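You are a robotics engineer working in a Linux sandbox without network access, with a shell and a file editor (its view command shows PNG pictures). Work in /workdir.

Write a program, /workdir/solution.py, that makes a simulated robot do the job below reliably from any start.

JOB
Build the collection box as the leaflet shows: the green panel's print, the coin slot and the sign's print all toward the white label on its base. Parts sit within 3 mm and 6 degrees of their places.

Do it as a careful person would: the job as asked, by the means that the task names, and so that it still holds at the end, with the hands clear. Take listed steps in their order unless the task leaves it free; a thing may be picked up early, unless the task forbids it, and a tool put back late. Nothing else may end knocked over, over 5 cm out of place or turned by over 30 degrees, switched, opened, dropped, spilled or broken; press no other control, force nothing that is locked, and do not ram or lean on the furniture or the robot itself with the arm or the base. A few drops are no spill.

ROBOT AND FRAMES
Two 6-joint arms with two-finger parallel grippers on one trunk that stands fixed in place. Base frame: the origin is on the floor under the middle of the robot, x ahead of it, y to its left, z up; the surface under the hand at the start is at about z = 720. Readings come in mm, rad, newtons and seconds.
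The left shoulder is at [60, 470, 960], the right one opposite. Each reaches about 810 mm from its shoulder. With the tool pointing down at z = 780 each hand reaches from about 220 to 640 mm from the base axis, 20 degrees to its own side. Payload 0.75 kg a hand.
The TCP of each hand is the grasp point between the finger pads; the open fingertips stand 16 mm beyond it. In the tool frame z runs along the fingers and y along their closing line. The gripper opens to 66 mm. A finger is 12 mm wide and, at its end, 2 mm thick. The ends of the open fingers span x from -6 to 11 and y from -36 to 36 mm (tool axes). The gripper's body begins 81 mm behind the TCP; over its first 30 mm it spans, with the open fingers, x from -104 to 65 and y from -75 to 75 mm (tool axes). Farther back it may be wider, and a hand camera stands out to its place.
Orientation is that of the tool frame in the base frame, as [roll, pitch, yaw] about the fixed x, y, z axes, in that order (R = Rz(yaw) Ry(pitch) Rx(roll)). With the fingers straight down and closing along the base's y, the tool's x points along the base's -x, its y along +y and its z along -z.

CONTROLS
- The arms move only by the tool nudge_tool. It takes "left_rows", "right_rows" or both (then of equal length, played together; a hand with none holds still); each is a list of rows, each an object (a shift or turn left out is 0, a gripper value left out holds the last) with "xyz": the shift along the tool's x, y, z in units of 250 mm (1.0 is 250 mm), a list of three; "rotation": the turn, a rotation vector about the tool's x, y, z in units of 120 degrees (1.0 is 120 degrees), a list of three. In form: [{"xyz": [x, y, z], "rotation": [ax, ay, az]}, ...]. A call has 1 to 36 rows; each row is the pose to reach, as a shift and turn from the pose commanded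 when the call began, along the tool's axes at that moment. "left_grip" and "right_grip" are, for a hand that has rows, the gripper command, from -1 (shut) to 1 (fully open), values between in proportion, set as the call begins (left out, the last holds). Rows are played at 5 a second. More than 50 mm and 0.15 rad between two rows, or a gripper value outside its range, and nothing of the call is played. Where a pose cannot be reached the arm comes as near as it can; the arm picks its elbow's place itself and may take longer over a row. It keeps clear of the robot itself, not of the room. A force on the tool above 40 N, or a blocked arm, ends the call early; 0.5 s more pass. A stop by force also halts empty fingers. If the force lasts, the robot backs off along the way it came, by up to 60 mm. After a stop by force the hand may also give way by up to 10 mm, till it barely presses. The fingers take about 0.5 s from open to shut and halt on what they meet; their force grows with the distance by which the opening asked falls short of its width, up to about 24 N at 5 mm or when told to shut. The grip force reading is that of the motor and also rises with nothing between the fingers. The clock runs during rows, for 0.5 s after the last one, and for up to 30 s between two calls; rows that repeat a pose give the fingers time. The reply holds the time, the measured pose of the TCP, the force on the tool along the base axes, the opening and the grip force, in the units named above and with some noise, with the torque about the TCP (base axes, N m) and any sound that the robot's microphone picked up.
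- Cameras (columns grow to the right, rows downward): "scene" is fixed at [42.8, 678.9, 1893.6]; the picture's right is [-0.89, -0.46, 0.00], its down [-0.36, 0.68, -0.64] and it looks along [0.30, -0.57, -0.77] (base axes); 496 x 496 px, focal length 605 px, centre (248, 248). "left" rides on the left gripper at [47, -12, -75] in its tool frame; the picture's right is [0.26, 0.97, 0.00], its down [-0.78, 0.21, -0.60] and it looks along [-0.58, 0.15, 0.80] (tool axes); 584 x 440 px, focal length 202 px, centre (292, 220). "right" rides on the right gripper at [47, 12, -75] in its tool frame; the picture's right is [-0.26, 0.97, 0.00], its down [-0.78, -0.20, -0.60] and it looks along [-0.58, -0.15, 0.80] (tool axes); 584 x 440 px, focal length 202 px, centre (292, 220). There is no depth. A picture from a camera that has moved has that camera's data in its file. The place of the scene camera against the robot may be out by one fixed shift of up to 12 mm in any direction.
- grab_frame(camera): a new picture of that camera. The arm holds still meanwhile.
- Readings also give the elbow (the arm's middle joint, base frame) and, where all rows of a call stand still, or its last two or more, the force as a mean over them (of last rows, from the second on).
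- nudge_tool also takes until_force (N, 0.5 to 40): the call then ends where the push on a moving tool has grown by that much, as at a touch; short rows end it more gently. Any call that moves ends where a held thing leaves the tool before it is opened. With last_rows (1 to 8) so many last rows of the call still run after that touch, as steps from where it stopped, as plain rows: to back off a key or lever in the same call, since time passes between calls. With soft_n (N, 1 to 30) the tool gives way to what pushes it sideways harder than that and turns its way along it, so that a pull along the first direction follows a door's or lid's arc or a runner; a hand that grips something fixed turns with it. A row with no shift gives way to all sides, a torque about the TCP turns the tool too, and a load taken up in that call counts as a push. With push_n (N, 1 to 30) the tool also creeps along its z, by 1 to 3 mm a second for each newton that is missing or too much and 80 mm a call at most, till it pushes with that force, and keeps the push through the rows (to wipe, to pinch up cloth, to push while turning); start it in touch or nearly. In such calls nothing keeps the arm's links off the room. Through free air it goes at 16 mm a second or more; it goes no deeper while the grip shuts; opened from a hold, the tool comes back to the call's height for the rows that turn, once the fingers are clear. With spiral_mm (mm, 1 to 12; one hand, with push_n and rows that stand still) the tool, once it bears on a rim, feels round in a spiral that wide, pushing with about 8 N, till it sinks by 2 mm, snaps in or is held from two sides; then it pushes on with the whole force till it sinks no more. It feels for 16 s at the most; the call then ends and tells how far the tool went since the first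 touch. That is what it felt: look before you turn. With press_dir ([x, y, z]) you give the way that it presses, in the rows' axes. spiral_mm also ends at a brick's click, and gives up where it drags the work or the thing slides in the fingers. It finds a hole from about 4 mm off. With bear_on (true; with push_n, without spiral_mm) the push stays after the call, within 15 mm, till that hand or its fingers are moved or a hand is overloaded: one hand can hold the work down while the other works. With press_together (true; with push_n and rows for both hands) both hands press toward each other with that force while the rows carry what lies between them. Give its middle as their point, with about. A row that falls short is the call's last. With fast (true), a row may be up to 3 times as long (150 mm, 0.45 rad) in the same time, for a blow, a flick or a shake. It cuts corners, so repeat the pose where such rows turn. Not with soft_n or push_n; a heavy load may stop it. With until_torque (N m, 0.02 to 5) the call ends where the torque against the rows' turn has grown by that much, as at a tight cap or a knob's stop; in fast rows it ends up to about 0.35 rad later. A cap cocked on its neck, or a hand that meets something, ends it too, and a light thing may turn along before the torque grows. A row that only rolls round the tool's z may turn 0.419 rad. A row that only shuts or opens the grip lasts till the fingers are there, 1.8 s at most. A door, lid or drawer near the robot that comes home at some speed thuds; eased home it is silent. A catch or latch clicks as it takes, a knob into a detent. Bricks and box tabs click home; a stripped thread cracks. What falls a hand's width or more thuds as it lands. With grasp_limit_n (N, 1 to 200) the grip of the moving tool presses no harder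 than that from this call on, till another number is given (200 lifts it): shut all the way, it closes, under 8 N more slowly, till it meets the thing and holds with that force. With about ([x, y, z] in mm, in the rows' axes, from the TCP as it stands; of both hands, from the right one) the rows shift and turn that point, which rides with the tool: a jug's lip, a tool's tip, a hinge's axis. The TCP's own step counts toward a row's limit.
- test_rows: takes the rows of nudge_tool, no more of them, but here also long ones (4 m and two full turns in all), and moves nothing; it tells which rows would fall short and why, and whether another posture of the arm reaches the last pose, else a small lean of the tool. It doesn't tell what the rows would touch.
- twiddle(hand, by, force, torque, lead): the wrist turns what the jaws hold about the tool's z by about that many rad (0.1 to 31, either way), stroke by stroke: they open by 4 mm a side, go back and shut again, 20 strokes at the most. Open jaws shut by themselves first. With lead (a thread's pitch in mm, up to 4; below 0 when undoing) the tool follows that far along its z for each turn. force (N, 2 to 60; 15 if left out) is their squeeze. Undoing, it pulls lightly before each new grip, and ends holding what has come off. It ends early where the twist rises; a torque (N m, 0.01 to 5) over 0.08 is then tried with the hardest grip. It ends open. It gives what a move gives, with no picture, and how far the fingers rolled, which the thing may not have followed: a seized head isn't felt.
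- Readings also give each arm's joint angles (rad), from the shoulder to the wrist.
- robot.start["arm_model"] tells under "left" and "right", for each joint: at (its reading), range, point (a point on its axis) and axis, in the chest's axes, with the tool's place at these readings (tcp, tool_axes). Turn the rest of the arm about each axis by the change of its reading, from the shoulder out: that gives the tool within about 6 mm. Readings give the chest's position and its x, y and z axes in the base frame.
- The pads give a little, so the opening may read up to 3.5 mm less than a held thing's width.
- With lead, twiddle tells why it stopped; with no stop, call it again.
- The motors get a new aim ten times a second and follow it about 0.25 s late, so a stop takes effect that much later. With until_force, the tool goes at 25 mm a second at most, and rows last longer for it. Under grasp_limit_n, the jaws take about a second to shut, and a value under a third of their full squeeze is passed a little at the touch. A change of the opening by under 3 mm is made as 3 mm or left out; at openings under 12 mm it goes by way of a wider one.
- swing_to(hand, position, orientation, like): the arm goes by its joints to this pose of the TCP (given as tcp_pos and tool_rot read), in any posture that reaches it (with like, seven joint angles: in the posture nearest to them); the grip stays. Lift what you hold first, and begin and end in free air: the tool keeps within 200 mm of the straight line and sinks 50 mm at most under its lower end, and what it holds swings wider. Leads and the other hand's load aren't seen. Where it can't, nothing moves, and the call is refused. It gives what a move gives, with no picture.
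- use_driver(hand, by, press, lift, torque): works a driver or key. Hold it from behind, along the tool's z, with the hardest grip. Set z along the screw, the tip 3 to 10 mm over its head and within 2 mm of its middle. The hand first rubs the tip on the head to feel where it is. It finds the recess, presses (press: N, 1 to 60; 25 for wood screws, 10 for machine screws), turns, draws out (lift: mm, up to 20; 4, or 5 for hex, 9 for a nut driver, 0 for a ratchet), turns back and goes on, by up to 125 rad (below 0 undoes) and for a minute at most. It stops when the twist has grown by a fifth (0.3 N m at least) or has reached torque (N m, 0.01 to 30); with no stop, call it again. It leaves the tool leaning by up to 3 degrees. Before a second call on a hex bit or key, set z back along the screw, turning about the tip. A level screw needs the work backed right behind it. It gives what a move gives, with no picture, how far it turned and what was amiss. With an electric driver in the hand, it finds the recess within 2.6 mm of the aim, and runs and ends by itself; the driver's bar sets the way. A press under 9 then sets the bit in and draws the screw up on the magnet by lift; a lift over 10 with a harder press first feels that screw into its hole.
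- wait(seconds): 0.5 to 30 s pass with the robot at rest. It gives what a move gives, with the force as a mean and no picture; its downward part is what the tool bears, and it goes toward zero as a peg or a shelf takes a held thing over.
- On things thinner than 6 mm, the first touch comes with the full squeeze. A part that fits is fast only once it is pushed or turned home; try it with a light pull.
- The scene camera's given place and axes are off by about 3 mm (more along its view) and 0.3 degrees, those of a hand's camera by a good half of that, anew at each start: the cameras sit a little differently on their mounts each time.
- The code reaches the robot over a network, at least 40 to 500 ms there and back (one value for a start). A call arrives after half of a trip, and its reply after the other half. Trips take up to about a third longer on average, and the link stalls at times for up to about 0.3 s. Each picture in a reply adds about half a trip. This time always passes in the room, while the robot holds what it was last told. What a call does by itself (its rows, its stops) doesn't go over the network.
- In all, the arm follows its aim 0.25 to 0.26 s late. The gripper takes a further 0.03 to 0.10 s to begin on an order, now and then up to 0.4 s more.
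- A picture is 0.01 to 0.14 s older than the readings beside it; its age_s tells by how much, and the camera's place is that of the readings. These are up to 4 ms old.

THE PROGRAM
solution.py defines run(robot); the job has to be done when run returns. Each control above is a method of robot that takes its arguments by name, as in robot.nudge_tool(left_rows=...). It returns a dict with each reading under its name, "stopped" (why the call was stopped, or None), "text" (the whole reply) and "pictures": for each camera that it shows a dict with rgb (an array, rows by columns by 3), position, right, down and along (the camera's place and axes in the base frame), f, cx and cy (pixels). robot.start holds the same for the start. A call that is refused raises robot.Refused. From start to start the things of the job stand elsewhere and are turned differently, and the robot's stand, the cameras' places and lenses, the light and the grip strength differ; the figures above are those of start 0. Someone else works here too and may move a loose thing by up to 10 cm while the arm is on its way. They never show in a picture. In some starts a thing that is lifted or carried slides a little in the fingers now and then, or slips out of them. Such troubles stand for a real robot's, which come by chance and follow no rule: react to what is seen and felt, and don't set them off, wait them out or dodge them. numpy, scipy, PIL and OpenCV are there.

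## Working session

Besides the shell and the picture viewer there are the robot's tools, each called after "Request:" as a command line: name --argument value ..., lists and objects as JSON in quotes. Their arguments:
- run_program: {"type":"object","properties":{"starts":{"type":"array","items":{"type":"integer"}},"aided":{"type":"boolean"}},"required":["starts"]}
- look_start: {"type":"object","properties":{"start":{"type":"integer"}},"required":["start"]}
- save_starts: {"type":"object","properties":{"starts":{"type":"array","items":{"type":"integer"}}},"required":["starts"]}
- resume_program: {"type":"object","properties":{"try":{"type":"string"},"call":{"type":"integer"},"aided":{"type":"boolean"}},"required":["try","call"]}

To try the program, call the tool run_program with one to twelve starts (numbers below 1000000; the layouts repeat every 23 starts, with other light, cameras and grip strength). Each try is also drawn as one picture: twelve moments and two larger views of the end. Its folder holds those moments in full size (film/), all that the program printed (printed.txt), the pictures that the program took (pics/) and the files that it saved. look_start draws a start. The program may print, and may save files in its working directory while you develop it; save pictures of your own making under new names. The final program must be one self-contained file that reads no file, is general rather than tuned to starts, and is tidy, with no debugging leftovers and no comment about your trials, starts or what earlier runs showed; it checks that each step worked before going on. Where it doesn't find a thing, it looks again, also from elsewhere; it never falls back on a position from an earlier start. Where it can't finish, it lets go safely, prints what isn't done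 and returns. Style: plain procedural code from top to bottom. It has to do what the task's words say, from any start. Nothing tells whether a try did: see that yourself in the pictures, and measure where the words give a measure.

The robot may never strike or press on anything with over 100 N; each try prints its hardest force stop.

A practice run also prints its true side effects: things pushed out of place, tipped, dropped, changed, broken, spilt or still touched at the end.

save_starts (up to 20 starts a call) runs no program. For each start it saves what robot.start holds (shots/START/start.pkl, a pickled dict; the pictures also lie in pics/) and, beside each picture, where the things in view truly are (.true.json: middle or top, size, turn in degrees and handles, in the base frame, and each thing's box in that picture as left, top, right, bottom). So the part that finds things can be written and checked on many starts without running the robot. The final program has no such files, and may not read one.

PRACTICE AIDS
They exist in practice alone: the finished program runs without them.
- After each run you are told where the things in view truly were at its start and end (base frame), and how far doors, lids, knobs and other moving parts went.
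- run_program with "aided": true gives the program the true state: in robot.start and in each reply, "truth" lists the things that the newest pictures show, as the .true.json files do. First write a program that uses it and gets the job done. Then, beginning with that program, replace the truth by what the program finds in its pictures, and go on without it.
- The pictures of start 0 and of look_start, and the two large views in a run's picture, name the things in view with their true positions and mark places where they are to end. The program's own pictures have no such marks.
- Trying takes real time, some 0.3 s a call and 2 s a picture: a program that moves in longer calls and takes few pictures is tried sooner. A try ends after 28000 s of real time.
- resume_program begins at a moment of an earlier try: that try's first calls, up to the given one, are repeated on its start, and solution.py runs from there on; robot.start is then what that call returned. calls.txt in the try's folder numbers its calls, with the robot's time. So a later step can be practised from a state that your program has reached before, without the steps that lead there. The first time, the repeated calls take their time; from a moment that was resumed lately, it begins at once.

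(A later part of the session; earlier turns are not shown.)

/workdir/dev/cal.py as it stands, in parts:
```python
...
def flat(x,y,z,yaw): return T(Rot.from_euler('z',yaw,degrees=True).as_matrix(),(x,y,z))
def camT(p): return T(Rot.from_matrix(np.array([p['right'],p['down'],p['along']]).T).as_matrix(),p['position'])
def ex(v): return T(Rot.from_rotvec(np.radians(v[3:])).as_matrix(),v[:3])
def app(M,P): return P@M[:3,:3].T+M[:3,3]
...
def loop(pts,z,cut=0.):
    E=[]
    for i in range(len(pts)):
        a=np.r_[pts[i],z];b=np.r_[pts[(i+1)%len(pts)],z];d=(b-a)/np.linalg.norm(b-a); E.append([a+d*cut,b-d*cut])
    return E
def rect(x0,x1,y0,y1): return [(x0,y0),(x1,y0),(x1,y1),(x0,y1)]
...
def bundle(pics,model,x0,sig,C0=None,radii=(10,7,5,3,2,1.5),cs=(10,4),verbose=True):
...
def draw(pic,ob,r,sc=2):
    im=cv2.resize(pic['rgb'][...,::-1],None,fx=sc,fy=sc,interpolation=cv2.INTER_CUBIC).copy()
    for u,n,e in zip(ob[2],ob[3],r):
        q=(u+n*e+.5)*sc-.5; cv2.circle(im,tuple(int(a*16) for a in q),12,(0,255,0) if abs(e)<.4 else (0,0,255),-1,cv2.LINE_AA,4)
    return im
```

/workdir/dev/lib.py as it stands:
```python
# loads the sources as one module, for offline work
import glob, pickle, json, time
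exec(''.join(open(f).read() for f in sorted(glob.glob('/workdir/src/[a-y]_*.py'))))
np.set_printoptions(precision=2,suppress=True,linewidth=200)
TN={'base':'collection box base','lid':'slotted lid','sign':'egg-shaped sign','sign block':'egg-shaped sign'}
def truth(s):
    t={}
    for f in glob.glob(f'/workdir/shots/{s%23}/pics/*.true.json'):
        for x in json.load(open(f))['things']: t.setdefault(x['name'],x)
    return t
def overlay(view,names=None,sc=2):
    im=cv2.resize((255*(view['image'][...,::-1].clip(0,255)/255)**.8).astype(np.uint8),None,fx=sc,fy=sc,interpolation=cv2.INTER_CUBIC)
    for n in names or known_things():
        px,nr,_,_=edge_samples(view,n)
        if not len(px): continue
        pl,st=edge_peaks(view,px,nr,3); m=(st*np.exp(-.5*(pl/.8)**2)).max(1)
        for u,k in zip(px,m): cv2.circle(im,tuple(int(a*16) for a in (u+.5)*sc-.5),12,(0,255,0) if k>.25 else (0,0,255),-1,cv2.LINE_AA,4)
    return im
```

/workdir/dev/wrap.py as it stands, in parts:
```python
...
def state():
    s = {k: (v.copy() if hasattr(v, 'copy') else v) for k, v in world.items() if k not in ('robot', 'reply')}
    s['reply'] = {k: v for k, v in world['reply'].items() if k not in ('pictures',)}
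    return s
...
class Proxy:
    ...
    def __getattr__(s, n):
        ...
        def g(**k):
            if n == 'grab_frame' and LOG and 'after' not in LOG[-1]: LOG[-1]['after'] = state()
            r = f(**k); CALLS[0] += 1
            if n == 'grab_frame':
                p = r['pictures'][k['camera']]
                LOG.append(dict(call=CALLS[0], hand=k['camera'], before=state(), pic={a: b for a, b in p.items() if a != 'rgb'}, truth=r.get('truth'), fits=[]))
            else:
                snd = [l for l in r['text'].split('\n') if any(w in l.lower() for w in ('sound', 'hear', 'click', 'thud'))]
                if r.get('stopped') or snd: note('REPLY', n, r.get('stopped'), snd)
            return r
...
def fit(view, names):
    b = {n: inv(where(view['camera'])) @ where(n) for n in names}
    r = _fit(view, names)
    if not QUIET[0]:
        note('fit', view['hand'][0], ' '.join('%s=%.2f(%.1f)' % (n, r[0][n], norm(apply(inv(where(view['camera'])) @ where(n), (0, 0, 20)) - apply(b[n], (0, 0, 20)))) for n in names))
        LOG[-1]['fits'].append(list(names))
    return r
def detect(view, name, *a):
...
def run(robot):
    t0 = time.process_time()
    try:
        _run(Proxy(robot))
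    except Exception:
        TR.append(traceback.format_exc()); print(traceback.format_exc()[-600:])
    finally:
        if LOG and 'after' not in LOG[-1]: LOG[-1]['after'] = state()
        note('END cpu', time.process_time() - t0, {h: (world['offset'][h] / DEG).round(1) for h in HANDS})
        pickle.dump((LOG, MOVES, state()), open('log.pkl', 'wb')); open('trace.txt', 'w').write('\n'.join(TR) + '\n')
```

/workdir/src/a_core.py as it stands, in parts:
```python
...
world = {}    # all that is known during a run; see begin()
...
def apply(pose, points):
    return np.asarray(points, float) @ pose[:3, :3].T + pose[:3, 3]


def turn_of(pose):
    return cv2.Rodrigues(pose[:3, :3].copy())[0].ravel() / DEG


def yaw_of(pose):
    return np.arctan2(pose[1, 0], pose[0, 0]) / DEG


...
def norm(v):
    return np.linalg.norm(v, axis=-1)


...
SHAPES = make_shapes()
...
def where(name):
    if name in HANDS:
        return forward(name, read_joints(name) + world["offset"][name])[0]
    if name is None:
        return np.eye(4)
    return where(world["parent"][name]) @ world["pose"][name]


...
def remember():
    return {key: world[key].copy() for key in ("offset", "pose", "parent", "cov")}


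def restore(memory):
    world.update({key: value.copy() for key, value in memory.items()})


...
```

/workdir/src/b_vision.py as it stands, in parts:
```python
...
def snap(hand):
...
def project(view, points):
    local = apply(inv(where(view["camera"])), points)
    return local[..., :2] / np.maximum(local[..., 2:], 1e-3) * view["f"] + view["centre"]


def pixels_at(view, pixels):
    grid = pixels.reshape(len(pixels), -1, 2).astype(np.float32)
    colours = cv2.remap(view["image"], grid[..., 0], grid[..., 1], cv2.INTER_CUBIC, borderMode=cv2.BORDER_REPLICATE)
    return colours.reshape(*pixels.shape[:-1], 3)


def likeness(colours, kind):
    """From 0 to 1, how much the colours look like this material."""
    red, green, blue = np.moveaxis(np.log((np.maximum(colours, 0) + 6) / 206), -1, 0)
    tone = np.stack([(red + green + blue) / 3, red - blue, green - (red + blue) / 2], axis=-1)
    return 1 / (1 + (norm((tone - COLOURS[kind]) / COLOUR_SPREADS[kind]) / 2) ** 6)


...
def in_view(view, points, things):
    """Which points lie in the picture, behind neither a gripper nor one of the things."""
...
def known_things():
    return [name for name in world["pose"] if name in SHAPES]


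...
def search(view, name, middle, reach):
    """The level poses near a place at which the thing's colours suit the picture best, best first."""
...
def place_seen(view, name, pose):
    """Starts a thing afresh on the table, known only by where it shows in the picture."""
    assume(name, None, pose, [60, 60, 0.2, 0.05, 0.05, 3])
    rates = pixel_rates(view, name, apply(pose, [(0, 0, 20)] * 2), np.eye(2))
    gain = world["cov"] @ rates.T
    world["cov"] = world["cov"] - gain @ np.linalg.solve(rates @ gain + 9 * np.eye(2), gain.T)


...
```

Request:
run_program --starts '[0,4,12,20]'

```text
start 0: the program ran to its end; ended at 90 s after 42 calls; force stops 0; side effects: none; picture: runs/009_start0/film.png
truly, at the start (base frame, mm): collection box base middle [518.0, -82.0, 732.0], turned -53.0 degrees; grooved post middle [325.0, -234.0, 784.0], turned 105.0 degrees; grooved post middle [340.0, -292.0, 784.0], turned -165.0 degrees; grooved post middle [356.0, -350.0, 784.0], turned 105.0 degrees; grooved post middle [371.0, -408.0, 784.0], turned 15.0 degrees; front panel middle [511.0, -339.0, 775.0], turned -82.0 degrees; side pane middle [529.0, -462.0, 775.0], turned -82.0 degrees; back panel middle [600.0, -326.0, 775.0], turned -82.0 degrees; side pane middle [614.0, -449.0, 775.0], turned -82.0 degrees; slotted lid middle [469.0, 123.0, 738.0], turned -92.0 degrees; egg-shaped sign middle [441.0, 325.0, 776.0], turned -54.0 degrees; post block middle [348.0, -321.0, 733.0], turned -75.0 degrees; panel block middle [562.0, -394.0, 730.0], turned -82.0 degrees; cross arm middle [540.0, -600.0, 771.0], turned 0.0 degrees; branch stand middle [540.0, -600.0, 759.0], turned -90.0 degrees; candelabrum stem middle [470.0, -685.0, 772.0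], turned -90.0 degrees
truly, at the end (base frame, mm): collection box base middle [518.0, -82.0, 732.0], turned -53.0 degrees; grooved post middle [325.0, -234.0, 784.0], turned 105.0 degrees; grooved post middle [340.0, -292.0, 784.0], turned -165.0 degrees; grooved post middle [356.0, -350.0, 784.0], turned 105.0 degrees; grooved post middle [371.0, -408.0, 784.0], turned 15.0 degrees; front panel middle [511.0, -339.0, 775.0], turned -82.0 degrees; side pane middle [529.0, -462.0, 775.0], turned -82.0 degrees; back panel middle [600.0, -326.0, 775.0], turned -82.0 degrees; side pane middle [614.0, -449.0, 775.0], turned -82.0 degrees; slotted lid middle [469.0, 123.0, 738.0], turned -92.0 degrees; egg-shaped sign middle [441.0, 325.0, 776.0], turned -54.0 degrees; panel block middle [562.0, -394.0, 730.0], turned -82.0 degrees; sign block middle [443.0, 326.0, 729.0], turned -54.0 degrees; cross arm middle [540.0, -600.0, 771.0], turned 0.0 degrees; branch stand middle [540.0, -600.0, 759.0], turned -90.0 degrees; rooster cart leaflet middle [771.0, -270.0, 853.0], turned 90.0 degrees

start 4: the program ran to its end; ended at 44 s after 22 calls; force stops 0; side effects: none; picture: runs/009_start4/film.png
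truly, at the start (base frame, mm): collection box base middle [520.0, -5.0, 732.0], turned -77.0 degrees; grooved post middle [386.0, -238.0, 784.0], turned 100.0 degrees; grooved post middle [397.0, -297.0, 784.0], turned -170.0 degrees; grooved post middle [408.0, -356.0, 784.0], turned 100.0 degrees; grooved post middle [418.0, -415.0, 784.0], turned 10.0 degrees; front panel middle [514.0, -283.0, 775.0], turned -91.0 degrees; side pane middle [513.0, -407.0, 775.0], turned -91.0 degrees; back panel middle [604.0, -284.0, 775.0], turned -91.0 degrees; side pane middle [598.0, -408.0, 775.0], turned -91.0 degrees; slotted lid middle [576.0, 192.0, 738.0], turned -93.0 degrees; egg-shaped sign middle [409.0, 363.0, 776.0], turned -59.0 degrees; post block middle [402.0, -327.0, 733.0], turned -80.0 degrees; panel block middle [556.0, -345.0, 730.0], turned -91.0 degrees; cross arm middle [540.0, -550.0, 771.0], turned 0.0 degrees; branch stand middle [540.0, -550.0, 759.0], turned -90.0 degrees; candelabrum stem middle [470.0, -635.0, 772.0], turned -90.0 degrees
truly, at the end (base frame, mm): collection box base middle [520.0, -5.0, 732.0], turned -77.0 degrees; grooved post middle [386.0, -238.0, 784.0], turned 100.0 degrees; grooved post middle [397.0, -297.0, 784.0], turned -170.0 degrees; grooved post middle [408.0, -356.0, 784.0], turned 100.0 degrees; grooved post middle [418.0, -415.0, 784.0], turned 10.0 degrees; front panel middle [514.0, -283.0, 775.0], turned -91.0 degrees; side pane middle [513.0, -407.0, 775.0], turned -91.0 degrees; back panel middle [604.0, -284.0, 775.0], turned -91.0 degrees; side pane middle [598.0, -408.0, 775.0], turned -91.0 degrees; slotted lid middle [576.0, 192.0, 738.0], turned -93.0 degrees; egg-shaped sign middle [409.0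, 363.0, 776.0], turned -59.0 degrees; post block middle [402.0, -327.0, 733.0], turned -80.0 degrees; panel block middle [556.0, -345.0, 730.0], turned -91.0 degrees; cross arm middle [540.0, -550.0, 771.0], turned 0.0 degrees; sign block middle [411.0, 364.0, 729.0], turned -59.0 degrees; branch stand middle [540.0, -550.0, 759.0], turned -90.0 degrees

start 12: the program ran to its end; ended at 37 s after 19 calls; force stops 0; side effects: none; picture: runs/009_start12/film.png
truly, at the start (base frame, mm): collection box base middle [534.0, -26.0, 732.0], turned -97.0 degrees; grooved post middle [435.0, -224.0, 784.0], turned 82.0 degrees; grooved post middle [427.0, -283.0, 784.0], turned 172.0 degrees; grooved post middle [419.0, -343.0, 784.0], turned 82.0 degrees; grooved post middle [411.0, -402.0, 784.0], turned -8.0 degrees; front panel middle [529.0, -244.0, 775.0], turned -84.0 degrees; side pane middle [541.0, -367.0, 775.0], turned -84.0 degrees; back panel middle [619.0, -235.0, 775.0], turned -84.0 degrees; side pane middle [626.0, -359.0, 775.0], turned -84.0 degrees; slotted lid middle [515.0, 164.0, 738.0], turned -105.0 degrees; egg-shaped sign middle [380.0, 334.0, 776.0], turned -84.0 degrees; post block middle [423.0, -313.0, 733.0], turned -98.0 degrees; panel block middle [578.0, -301.0, 730.0], turned -84.0 degrees
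truly, at the end (base frame, mm): collection box base middle [534.0, -26.0, 732.0], turned -97.0 degrees; grooved post middle [435.0, -224.0, 784.0], turned 82.0 degrees; grooved post middle [427.0, -283.0, 784.0], turned 172.0 degrees; grooved post middle [419.0, -343.0, 784.0], turned 82.0 degrees; grooved post middle [411.0, -402.0, 784.0], turned -8.0 degrees; front panel middle [529.0, -244.0, 775.0], turned -84.0 degrees; side pane middle [541.0, -367.0, 775.0], turned -84.0 degrees; back panel middle [619.0, -235.0, 775.0], turned -84.0 degrees; side pane middle [626.0, -359.0, 775.0], turned -84.0 degrees; slotted lid middle [515.0, 164.0, 738.0], turned -105.0 degrees; egg-shaped sign middle [380.0, 334.0, 776.0], turned -84.0 degrees; post block middle [423.0, -313.0, 733.0], turned -98.0 degrees; panel block middle [578.0, -301.0, 730.0], turned -84.0 degrees; cross arm middle [540.0, -550.0, 771.0], turned 0.0 degrees; sign block middle [383.0, 334.0, 729.0], turned -84.0 degrees; branch stand middle [540.0, -550.0, 759.0], turned -90.0 degrees

start 20: the program ran to its end; ended at 84 s after 45 calls; force stops 0; side effects: none; picture: runs/009_start20/film.png
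truly, at the start (base frame, mm): collection box base middle [453.0, -20.0, 732.0], turned -94.0 degrees; grooved post middle [320.0, -259.0, 784.0], turned 81.0 degrees; grooved post middle [311.0, -318.0, 784.0], turned 171.0 degrees; grooved post middle [302.0, -377.0, 784.0], turned 81.0 degrees; grooved post middle [293.0, -436.0, 784.0], turned -9.0 degrees; front panel middle [447.0, -289.0, 775.0], turned -84.0 degrees; side pane middle [459.0, -412.0, 775.0], turned -84.0 degrees; back panel middle [536.0, -280.0, 775.0], turned -84.0 degrees; side pane middle [545.0, -404.0, 775.0], turned -84.0 degrees; slotted lid middle [436.0, 155.0, 738.0], turned -98.0 degrees; egg-shaped sign middle [529.0, 312.0, 776.0], turned -114.0 degrees; post block middle [306.0, -348.0, 733.0], turned -99.0 degrees; cross arm middle [490.0, -600.0, 771.0], turned 0.0 degrees; panel block middle [496.0, -346.0, 730.0], turned -84.0 degrees; branch stand middle [490.0, -600.0, 759.0], turned -90.0 degrees; candelabrum stem middle [420.0, -685.0, 772.0], turned -90.0 degrees
truly, at the end (base frame, mm): collection box base middle [453.0, -20.0, 732.0], turned -94.0 degrees; grooved post middle [320.0, -259.0, 784.0], turned 81.0 degrees; grooved post middle [311.0, -318.0, 784.0], turned 171.0 degrees; grooved post middle [302.0, -377.0, 784.0], turned 81.0 degrees; grooved post middle [293.0, -436.0, 784.0], turned -9.0 degrees; front panel middle [447.0, -289.0, 775.0], turned -84.0 degrees; side pane middle [459.0, -412.0, 775.0], turned -84.0 degrees; back panel middle [536.0, -280.0, 775.0], turned -84.0 degrees; side pane middle [545.0, -404.0, 775.0], turned -84.0 degrees; slotted lid middle [436.0, 155.0, 738.0], turned -98.0 degrees; egg-shaped sign middle [529.0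, 312.0, 776.0], turned -114.0 degrees; panel block middle [496.0, -346.0, 730.0], turned -84.0 degrees; sign block middle [531.0, 311.0, 729.0], turned -114.0 degrees; post block middle [306.0, -348.0, 733.0], turned -99.0 degrees; collection box leaflet middle [695.0, 175.0, 853.0], turned -88.0 degrees; rooster cart leaflet middle [721.0, -270.0, 853.0], turned 90.0 degrees
```

```bash
cd /workdir/runs; for s in 0 4 12 20; do echo == $s; grep -v move 009_start$s/trace.txt | cut -c1-170; done; grep move 009_start0/trace.txt | head -30; ls 009_start0/pics | head -20 | tr '\n' ' '
```

```text
== 0
  2     3 detect base True [533.15 -58.21 720.    -0.     0.   -49.11]
  2     3 detect lid False 
  2     3 detect sign block False 
  2     3 fit l base=0.94(0.1)
  4     7 detect lid True [472.21 145.77 720.     0.     0.   -88.9 ]
  4     7 detect sign block False 
  4     7 fit l base=0.91(4.4) lid=0.95(0.6)
  6    12 detect sign block False 
  6    12 fit l base=0.96(4.4) lid=0.95(4.5)
  8    16 detect post block True [ 358.23 -320.25  720.      0.     -0.    -75.34]
  8    16 detect panel block True [ 560.36 -389.02  720.01    0.     -0.    -83.21]
  8    16 fit r base=0.95(19.1) lid=0.92(14.6) post block=0.77(3.6) panel block=0.91(2.1)
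 10    19 fit r base=0.85(5.0) lid=0.95(6.5) post block=0.77(4.0) panel block=0.89(3.6)
 12    23 fit r base=0.95(2.5) lid=0.96(2.7) post block=0.75(2.6) panel block=0.92(2.8)
 17    32 fit l lid=0.97(6.1)
 21    41 fit l lid=0.97(2.6)
 24    47 fit l lid=0.97(2.8)
 29    56 fit r post block=0.86(0.6)
 32    66 fit r post block=0.92(1.9)
 38    79 fit r panel block=0.57(5.8)
 40    84 fit r panel block=0.91(2.6)
 42    90 fit r panel block=0.81(0.9)
 42    90 END cpu 6.22 {'left': array([ 0.4, -0. , -0.1, -0.7, -1.5, -3.6]), 'right': array([-1.4,  0.5, -0.7,  1.9,  1.7, -0.9])}
== 4
  2     2 detect base True [521.97  -7.92 720.     0.    -0.   -76.89]
  2     2 detect lid False 
  2     2 detect sign block False 
  2     2 fit l base=0.95(0.0)
  4     6 detect lid False 
  4     6 detect sign block False 
  4     6 fit l base=0.92(1.7)
  6    11 detect lid False 
  6    11 detect sign block False 
  6    11 fit l base=0.96(1.5)
  8    15 detect post block True [ 392.26 -321.52  719.99    0.     -0.    -80.  ]
  8    15 detect panel block False 
  8    15 fit r base=0.92(14.7) post block=0.85(0.1)
 10    18 detect panel block False 
 10    18 fit r base=0.84(4.0) post block=0.88(2.7)
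 12    22 detect panel block False 
 12    22 fit r base=0.91(3.5) post block=0.65(2.1)
 17    32 fit r post block=0.86(1.9)
 22    44 fit r post block=0.92(2.8)
 22    44 END cpu 7.30 {'left': array([-0.1, -0.5,  0.2,  1.2,  0.4,  0.9]), 'right': array([-2. , -0.2, -0.5,  2.7,  3.2, -1.6])}
== 12
  2     2 detect base True [ 526.08  -49.65  720.     -0.     -0.   -103.1 ]
  2     2 detect lid False 
  2     2 detect sign block False 
  2     2 fit l base=0.94(0.0)
  4     6 detect lid False 
  4     6 detect sign block False 
  4     6 fit l base=0.90(9.0)
  6    10 detect lid False 
  6    10 detect sign block False 
  6    10 fit l base=0.96(5.2)
  8    14 detect post block True [ 423.46 -321.78  719.99    0.     -0.    -99.66]
  8    14 detect panel block False 
  8    14 fit r base=0.95(16.0) post block=0.86(0.2)
 10    17 detect panel block False 
 10    17 fit r base=0.85(5.2) post block=0.84(3.3)
 12    20 detect panel block False 
 12    20 fit r base=0.93(3.9) post block=0.83(3.5)
 15    27 fit r post block=0.84(1.4)
 19    37 fit r post block=0.85(2.3)
 19    37 END cpu 7.42 {'left': array([-0.5,  0.4, -0.7, -0.7,  2.1,  3.9]), 'right': array([-0.6,  0.1, -1.2,  1.6,  0.7, -1.9])}
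== 20
  2     2 detect base True [460.11 -23.26 720.    -0.     0.   -97.18]
  2     2 detect lid False 
  2     2 detect sign block False 
  2     2 fit l base=0.95(0.1)
  4     6 detect lid False 
  4     6 detect sign block False 
  4     6 fit l base=0.94(6.7)
  6    10 detect lid True [442.9  156.44 720.     0.     0.   -98.42]
  6    10 detect sign block False 
  6    10 fit l base=0.96(1.1) lid=0.97(0.0)
  8    14 detect post block False 
  8    14 detect panel block True [ 498.97 -340.38  720.     -0.     -0.    -83.18]
  8    14 fit r base=0.85(12.1) lid=0.71(17.3) panel block=0.90(0.0)
 10    17 detect post block True [ 310.87 -348.08  720.01    0.     -0.    -99.  ]
 10    17 fit r base=0.90(1.6) lid=0.58(2.1) panel block=0.86(1.3) post block=0.93(0.5)
 12    21 fit r base=0.94(2.7) lid=0.80(2.8) panel block=0.89(3.2) post block=0.48(3.5)
 15    28 fit l lid=0.97(2.6)
 17    32 fit l lid=0.92(1.5)
 22    40 fit l lid=0.97(1.1)
 27    49 fit r post block=0.92(4.3)
 33    61 fit r post block=0.81(1.9)
 38    71 fit r panel block=0.59(5.3)
 43    79 fit r panel block=0.90(5.0)
 45    84 fit r panel block=0.80(1.5)
 45    84 END cpu 7.57 {'left': array([-0. ,  0.5, -1.2, -2. ,  0.4,  4. ]), 'right': array([-0.7,  0.7, -1.2,  1.7, -1.1,  3.1])}
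  1     3   move l [ 0.9 -0.4 12.5 -1.5 -0.8 -0.2] [  6. -12.   3.]
  3     7   move l [-0.3 -0.   6.2 -0.8 -0.5 -0.1] [-9. 12. -5.]
  5    12   move l [ 1.5  0.2  1.4 -0.9 -0.1  0.2] [ 6. -7.  2.]
  7    16   move r [ 2.1  0.6 11.3  0.7 -1.9  0.1] [8. 4. 5.]
  9    19   move r [ 1.1  0.1 -1.2 -0.1  0.   0.2] [-7. -3. -4.]
 11    23   move r [ 0.2  0.8  2.1 -0.1 -0.4 -0.2] [-5. -9. -3.]
 13    28   move l [-2.4 -2.6  1.6  0.3  0.1  0.2] [-12.  10.   1.]
 14    30   move l [-1.3 -0.3  0.5  0.2  0.5 -0.3] [-5.  3.  2.]
 15    31   move l [-0.4 -0.5 -1.7  0.   0.  -0.3] [ 8. -6. -2.]
 16    32   move l [-1.1  0.6 -2.9  0.2  0.2  0.1] [ 12. -11.  -5.]
 18    38   move l [ 1.5 -1.5  5.8 -0.2 -0.2 -0.3] [-10.   8.   0.]
 19    39   move l [ 0.6  0.5 -1.3 -0.3 -0.2  0.3] [ 0. -1.  4.]
 20    41   move l [ 0.1  0.2 -0.   0.3  0.2  0.2] [-7.  7.  1.]
 22    46   move l [-1.8 -0.  -3.5  0.1  0.2  0. ] [ 7. -6. -3.]
 23    47   move l [-0.5  0.1  0.  -0.   0.1 -0.2] [ 5. -5. -4.]
 25    52   move r [-0.3 -1.3 -0.3  0.2  0.2 -0.2] [-1. -0.  2.]
 26    54   move r [ 0.3 -1.4  0.2  0.3  0.2 -0.4] [-6. -4. -2.]
 27    55   move r [ 1.2 -0.3 -0.2 -0.  -0.4 -0. ] [-4. -3.  1.]
 28    56   move r [-1.3  0.7 -0.2  0.1  0.3  0.3] [-6. -4. -1.]
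 31    66   move r [ 0.8  0.4 -0.2 -0.1 -0.2  0. ] [-6. -3.  1.]
 34    75   move r [-0.2  3.2  3.3  0.6  0.   0.1] [-15.  -3.  -1.]
 35    77   move r [ 1.2  0.1  1.6  0.4 -0.1 -0.1] [-1.  1.  3.]
 36    78   move r [ 1.2 -0.3  0.3  0.  -0.1 -0.2] [ 1. -0.  3.]
 37    79   move r [-0.6  0.3 -1.5 -0.1  0.2 -0.1] [-0. -1. -0.]
 39    84   move r [-0.1  0.9  0.3 -0.   0.1  0.2] [-7. -2. -1.]
 41    90   move r [-0.3 -0.4 -0.7 -0.2 -0.3  0.3] [14.  3. -2.]
000_left.json 000_left.png 000_right.json 000_right.png 000_scene.json 000_scene.png 002_left.json 002_left.png 005_left.json 005_left.png 007_left.json 007_left.png 010_right.json 010_right.png 013_right.json 013_right.png 015_right.json 015_right.png 021_left.json 021_left.png 
```

```bash
cd /workdir/dev; cat >> lib.py <<'E'
class Fake:
    def grab_frame(s,camera): return {'pictures':{camera:s.pic}}
def load(run):
    run=glob.glob(f'/workdir/runs/{run}*')[0] if '/' not in run else run
    LOG,MOVES,end=pickle.load(open(run+'/log.pkl','rb'))
    fs=[f for f in sorted(glob.glob(run+'/pics/*.png'),key=lambda f:int(f.split('/')[-1].split('_')[0])) if 'scene' not in f]
    for e,f in zip(LOG,fs[len(fs)-len(LOG):]): e['file']=f
    return LOG,MOVES,end
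def at(e,when='before'):
    world.clear(); world.update({k:(v.copy() if hasattr(v,'copy') else v) for k,v in e[when].items()}); world['reply']=e['before']['reply']
    if when=='after': world['offset']=dict(world['offset'])
    r=world['robot']=Fake(); r.pic=dict(e['pic'],rgb=cv2.imread(e['file'])[...,::-1]); return snap(e['hand'])
def six(T): return np.r_[T[:3,3],turn_of(T)]
def sheet(ims,cols,f='m.png'):
    h=max(i.shape[0] for i in ims); w=max(i.shape[1] for i in ims); ims=[cv2.copyMakeBorder(i,0,h-i.shape[0],0,w-i.shape[1],0) for i in ims]
    ims+=[ims[0]*0]*(-len(ims)%cols); cv2.imwrite(f,np.vstack([np.hstack(ims[i:i+cols]) for i in range(0,len(ims),cols)]))
E
cat > show.py <<'E'
# show.py RUN scale cols crop(x0,y0,x1,y1 or -) call[b|r] ... : overlays after (default) / before (b) the fit, or raw (r)
from lib import *
import sys
LOG=load(sys.argv[1])[0]; sc=float(sys.argv[2]); ims=[]
x0,y0,x1,y1=[int(int(a)*sc) for a in (sys.argv[4] if sys.argv[4]!='-' else '0,0,584,440').split(',')]
for a in sys.argv[5:]:
    c=int(a.rstrip('br')); e=min(LOG,key=lambda e:abs(e['call']-c)); v=at(e,'before' if a[-1]=='b' or 'fitted' not in e else 'fitted')
    im=overlay(v,['none'] if a[-1]=='r' else None,sc)[y0:y1,x0:x1].copy(); cv2.putText(im,str(e['call']),(3,14),0,.5,(0,255,255)); ims.append(im)
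sheet(ims,int(sys.argv[3]))
E
python3 - <<'E'
s=open('/workdir/dev/lib.py').read()
s=s.replace("    for n in names or known_things():\n","    for n in names or known_things():\n        if n not in world['pose']: continue\n")
open('/workdir/dev/lib.py','w').write(s)
s=open('/workdir/dev/wrap.py').read()
s=s.replace("        LOG[-1]['fits'].append(list(names))\n","        LOG[-1]['fits'].append(list(names)); LOG[-1]['fitted'] = state()\n")
s=s.replace("            if n == 'grab_frame' and LOG and 'after' not in LOG[-1]: LOG[-1]['after'] = state()\n","").replace("        if LOG and 'after' not in LOG[-1]: LOG[-1]['after'] = state()\n","")
open('/workdir/dev/wrap.py','w').write(s)
E
cat > t5.py <<'E'
from lib import *
ims=[]
for s in(0,4,12,20):
    LOG,M,end=load(f'009_start{s}'); tr=truth(s)
    world.update(end); print(s,{n:(where(n)[:2,3]-tr[TN.get(n,n)]['centre'][:2]).round().tolist()+[round(yaw_of(where(n))-tr[TN.get(n,n)]['yaw'],1)] for n in known_things()})
    for k,n,y in((0,'lid',60),(2,'sign block',280),(3,'panel block',-330),(3,'post block',-330)):
        v=at(LOG[k]); world['pose'].pop(n,0); mem=remember(); out=[]
        for su,p in search(v,n,(460,y),300)[:8]:
            place_seen(v,n,p); sh,sc=fit(v,[n]); t=tr[TN.get(n,n)]
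            if norm(p[:2,3]-t['centre'][:2])<60 and abs((yaw_of(p)-t['yaw']+180)%360-180)<20:
                o=[]
                for kind,pts in SHAPES[n]['colours']:
                    P=apply(where(n),pts); se=in_view(v,P,[]); 
                    if se.sum()<1: o.append('-'); continue
                    c=pixels_at(v,project(v,P[se])); r,g,b=np.log((c.clip(0)+6)/206).T; o.append('%s %.1f %.2f %s'%(kind,se.mean(),likeness(c,kind).mean(),np.median([(r+g+b)/3,r-b,g-(r+b)/2],axis=1).round(1)))
                print('  ',n,'%.2f'%sh[n],' | '.join(o))
                if s in(4,12) and k<4 and n!='post block': ims.append(overlay(v,[n],1)[:300])
            restore(mem)
sheet(ims,3)
E
python3 t5.py
```

```text
0 {'base': [3.0, -2.0, np.float64(-0.7)], 'lid': [5.0, -1.0, np.float64(-0.3)], 'post block': [-2.0, -3.0, np.float64(-0.9)], 'panel block': [-0.0, -6.0, np.float64(-0.4)]}
   lid 0.95 wood 1.0 0.99 [-0.8  0.8  0. ] | wood 1.0 0.99 [-0.8  0.8  0. ] | table 1.0 0.99 [-0.1  0.  -0. ] | black 1.0 0.68 [-2.4  0.6 -0. ] | black 1.0 0.18 [-3.1  1.  -0.4]
   lid 0.56 wood 1.0 0.54 [-0.8  0.8  0. ] | wood 1.0 0.50 [-0.5  0.4  0. ] | table 1.0 0.79 [-0.1  0.   0. ] | black 1.0 0.46 [-2.   1.2  0.1] | black 1.0 0.49 [-1.4  0.8 -0. ]
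   sign block 0.82 dark 1.0 0.14 [-1.5  1.5  0.3] | table 1.0 0.70 [-0.2  0.   0. ] | yellow 1.0 1.00 [-1.1  1.9  0.6]
   panel block 0.92 dark 1.0 0.71 [-1.3  0.4  0. ] | table 1.0 0.82 [-0.3  0.   0. ] | green 1.0 0.74 [-2.1  0.   0.9] | green 1.0 0.68 [-2.   0.   0.9]
   panel block 0.38 dark 1.0 0.42 [-1.2  0.2  0. ] | table 1.0 0.57 [-0.4  0.   0. ] | green 1.0 0.67 [-2.1 -0.   1. ] | green 1.0 0.60 [-1.5  0.3  0.5]
   panel block 0.45 dark 1.0 0.39 [-1.   0.1  0. ] | table 1.0 0.46 [-0.6  0.   0. ] | green 1.0 0.55 [-2.   0.2  0.8] | green 1.0 0.36 [-1.5  0.2  0.3]
   post block 0.83 dark 0.7 0.85 [-1.3  0.6 -0. ] | table 0.6 0.65 [-0.1  0.   0. ] | post 0.8 0.98 [-0.2  0.6  0.1]
4 {'base': [0.0, -2.0, np.float64(0.1)], 'post block': [-5.0, -3.0, np.float64(-0.5)]}
   lid 0.89 wood 1.0 0.97 [-0.9  0.9  0. ] | wood 1.0 0.98 [-0.9  0.9  0. ] | table 0.9 0.84 [-0.2  0.  -0. ] | black 1.0 0.33 [-2.4  1.3 -0.2] | black 1.0 0.19 [-1.8  1.4 -0. ]
   sign block 0.74 dark 1.0 0.28 [-1.9  0.9  0. ] | table 1.0 0.77 [-0.2  0.   0. ] | yellow 1.0 0.95 [-1.3  1.9  0.6]
   panel block 0.77 dark 1.0 0.62 [-1.4  0.4  0. ] | table 0.9 0.79 [-0.2 -0.   0. ] | green 1.0 0.44 [-2.2  0.   1.1] | green 1.0 0.64 [-2.1 -0.1  1. ]
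   panel block 0.36 dark 1.0 0.40 [-1.3  0.4  0.1] | table 1.0 0.53 [-0.3  0.   0. ] | green 1.0 0.24 [-2.5 -0.2  1.1] | green 1.0 0.49 [-1.8  0.2  0.7]
   post block 0.85 dark 1.0 0.76 [-1.5  0.7  0. ] | table 0.9 0.82 [-0.2 -0.   0. ] | post 1.0 1.00 [-0.3  0.6  0.1]
12 {'base': [6.0, 3.0, np.float64(-0.6)], 'post block': [5.0, 1.0, np.float64(-0.0)]}
   lid 0.94 wood 1.0 0.98 [-0.9  1.   0.1] | wood 1.0 0.97 [-0.8  0.9  0.1] | table 1.0 0.99 [-0.1  0.   0. ] | black 1.0 0.29 [-2.2  1.4 -0.1] | black 1.0 0.09 [-1.8  1.6  0.1]
   lid 0.51 wood 1.0 0.58 [-0.8  0.9  0. ] | wood 1.0 0.50 [-0.5  0.5  0. ] | table 1.0 0.79 [-0.  0.  0.] | black 1.0 0.25 [-2.   1.4  0.1] | black 1.0 0.13 [-2.4  1.6 -0.1]
   sign block 0.72 dark 1.0 0.20 [-1.6  1.4  0.3] | table 1.0 0.71 [-0.1  0.   0. ] | yellow 1.0 0.64 [-1.4  1.9  0.5]
   panel block 0.75 dark 1.0 0.53 [-1.3  0.4  0. ] | table 1.0 0.69 [-0.2  0.   0. ] | green 1.0 0.44 [-2.3  0.   1. ] | green 1.0 0.64 [-2.1 -0.   1. ]
   post block 0.86 dark 1.0 0.85 [-1.2  0.6 -0. ] | table 1.0 0.88 [-0.1  0.  -0. ] | post 1.0 0.95 [-0.2  0.6  0.1]
   post block 0.52 dark 1.0 0.62 [-1.2  0.5 -0. ] | table 1.0 0.70 [-0.3  0.  -0. ] | post 1.0 0.40 [-0.1  0.4  0. ]
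20 {'base': [9.0, 3.0, np.float64(0.2)], 'lid': [8.0, 4.0, np.float64(0.5)], 'panel block': [9.0, -0.0, np.float64(-0.4)], 'post block': [8.0, 1.0, np.float64(0.3)]}
   lid 0.95 wood 1.0 0.99 [-0.7  0.8  0. ] | wood 1.0 0.99 [-0.7  0.8  0. ] | table 1.0 0.99 [-0.  0.  0.] | black 1.0 0.87 [-1.9  0.5  0. ] | black 1.0 0.22 [-2.4  1.4 -0.1]
   lid 0.40 wood 1.0 0.62 [-0.7  0.7  0. ] | wood 1.0 0.50 [-0.4  0.4  0. ] | table 0.9 0.76 [-0.  0.  0.] | black 1.0 0.73 [-1.4  0.5  0. ] | black 1.0 0.78 [-2.   0.5 -0. ]
   sign block 0.38 dark 1.0 0.43 [-1.6  0.6  0. ] | table 1.0 0.79 [-0.2  0.   0. ] | yellow 1.0 0.74 [-1.1  1.7  0.5]
   sign block 0.58 dark 1.0 0.21 [-1.6  1.   0.2] | table 1.0 0.57 [-0.5  0.1  0. ] | yellow 1.0 0.88 [-0.9  1.6  0.5]
   panel block 0.90 dark 1.0 0.70 [-1.2  0.4  0. ] | table 1.0 0.84 [-0.2  0.   0. ] | green 1.0 0.90 [-1.9 -0.   0.9] | green 1.0 0.88 [-1.8  0.   0.8]
```

View /workdir/dev/m.png

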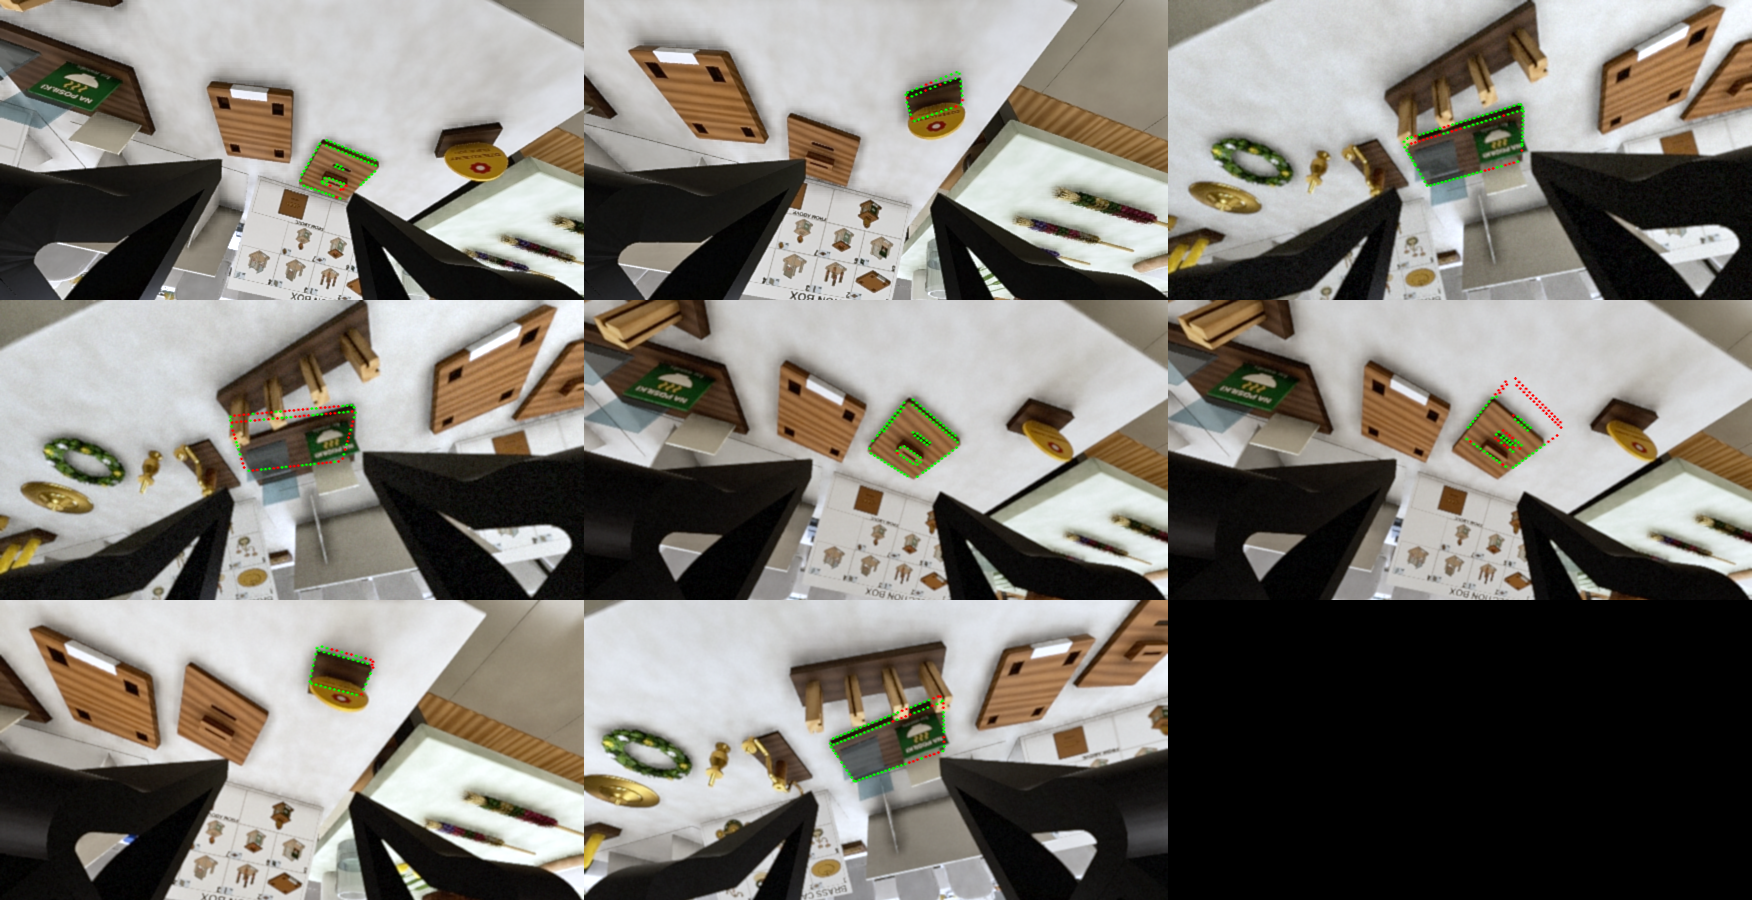

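```bash
cd /workdir/dev; cat > c_sign.py <<'E'
from cal import *
import json
L=pickle.load(open('../runs/006_start0/log.pkl','rb')); sh=[e for e in L if e['kind']=='shot']
pics=[sh[26]['pic'],sh[27]['pic']]
for f in('004_start0/pics/040_left','009_start0/pics/007_left','009_start0/pics/005_left'):
    j=json.load(open(f'../runs/{f}.json')); j['rgb']=cv2.imread(f'../runs/{f}.png')[...,::-1].copy(); pics.append(j)
def boxE(lo,hi,cut=1):
    r=rect(lo[0],hi[0],lo[1],hi[1]); return loop(r,lo[2],cut)+loop(r,hi[2],cut)+[[(a,b,lo[2]+cut),(a,b,hi[2]-cut)] for a,b in r]
def model(x):
    M=flat(443,326,720,-54); a,b=x['a'],x['b']; E=list(app(M,np.array(boxE((-a,-b,0),(a,b,18)),float))); B=[(M,(-a,-b,0),(a,b,18))]
    S=M@ex(np.array([0,0,5,x['t'],0,0])); t=np.linspace(-2.3,2.3,21)
    eg=np.c_[40.5*np.sin(t)*(1-x['k']*np.cos(t)),0*t,102-x['r']+x['r']*np.cos(t)]
    for y in(-2,2): e=eg+[0,y,0]; E+=list(app(S,np.stack([e[:-1],e[1:]],1)))
    for w,z0,z1 in((38,38,66),(32,24,80),(20,13,94)): B.append((S,(-w,-2,z0),(w,2,z1)))
    return np.array(E),B
C0=[]
for p in pics:
    c=camT(p); c[:3,:3]=Rot.from_rotvec(np.radians([0,0,3])).as_matrix()@c[:3,:3]; C0.append(c)
x,C,obs,o=bundle(pics,model,dict(a=38,b=20,t=3,k=.08,r=46),dict(a=4,b=3,t=.3,k=.1,r=3),C0,radii=(25,20,15,10,7,5,3,2,2,1.5))
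ims=[]
for k in range(5):
    u=obs[k][2].mean(0).astype(int)*3; im=draw(pics[k],obs[k],o[k],3); ims.append(cv2.getRectSubPix(im,(350,480),tuple(map(float,u))))
cv2.imwrite('m.png',np.hstack(ims))
E
python3 c_sign.py
```

```text
a 40.74(0.16), b 22.65(0.14), t 2.65(0.23), k 0.15(0.02), r 42.21(0.77)
n/mad [(116, 0.09), (73, 0.36), (132, 0.13), (35, 0.06), (17, 0.3)]
```

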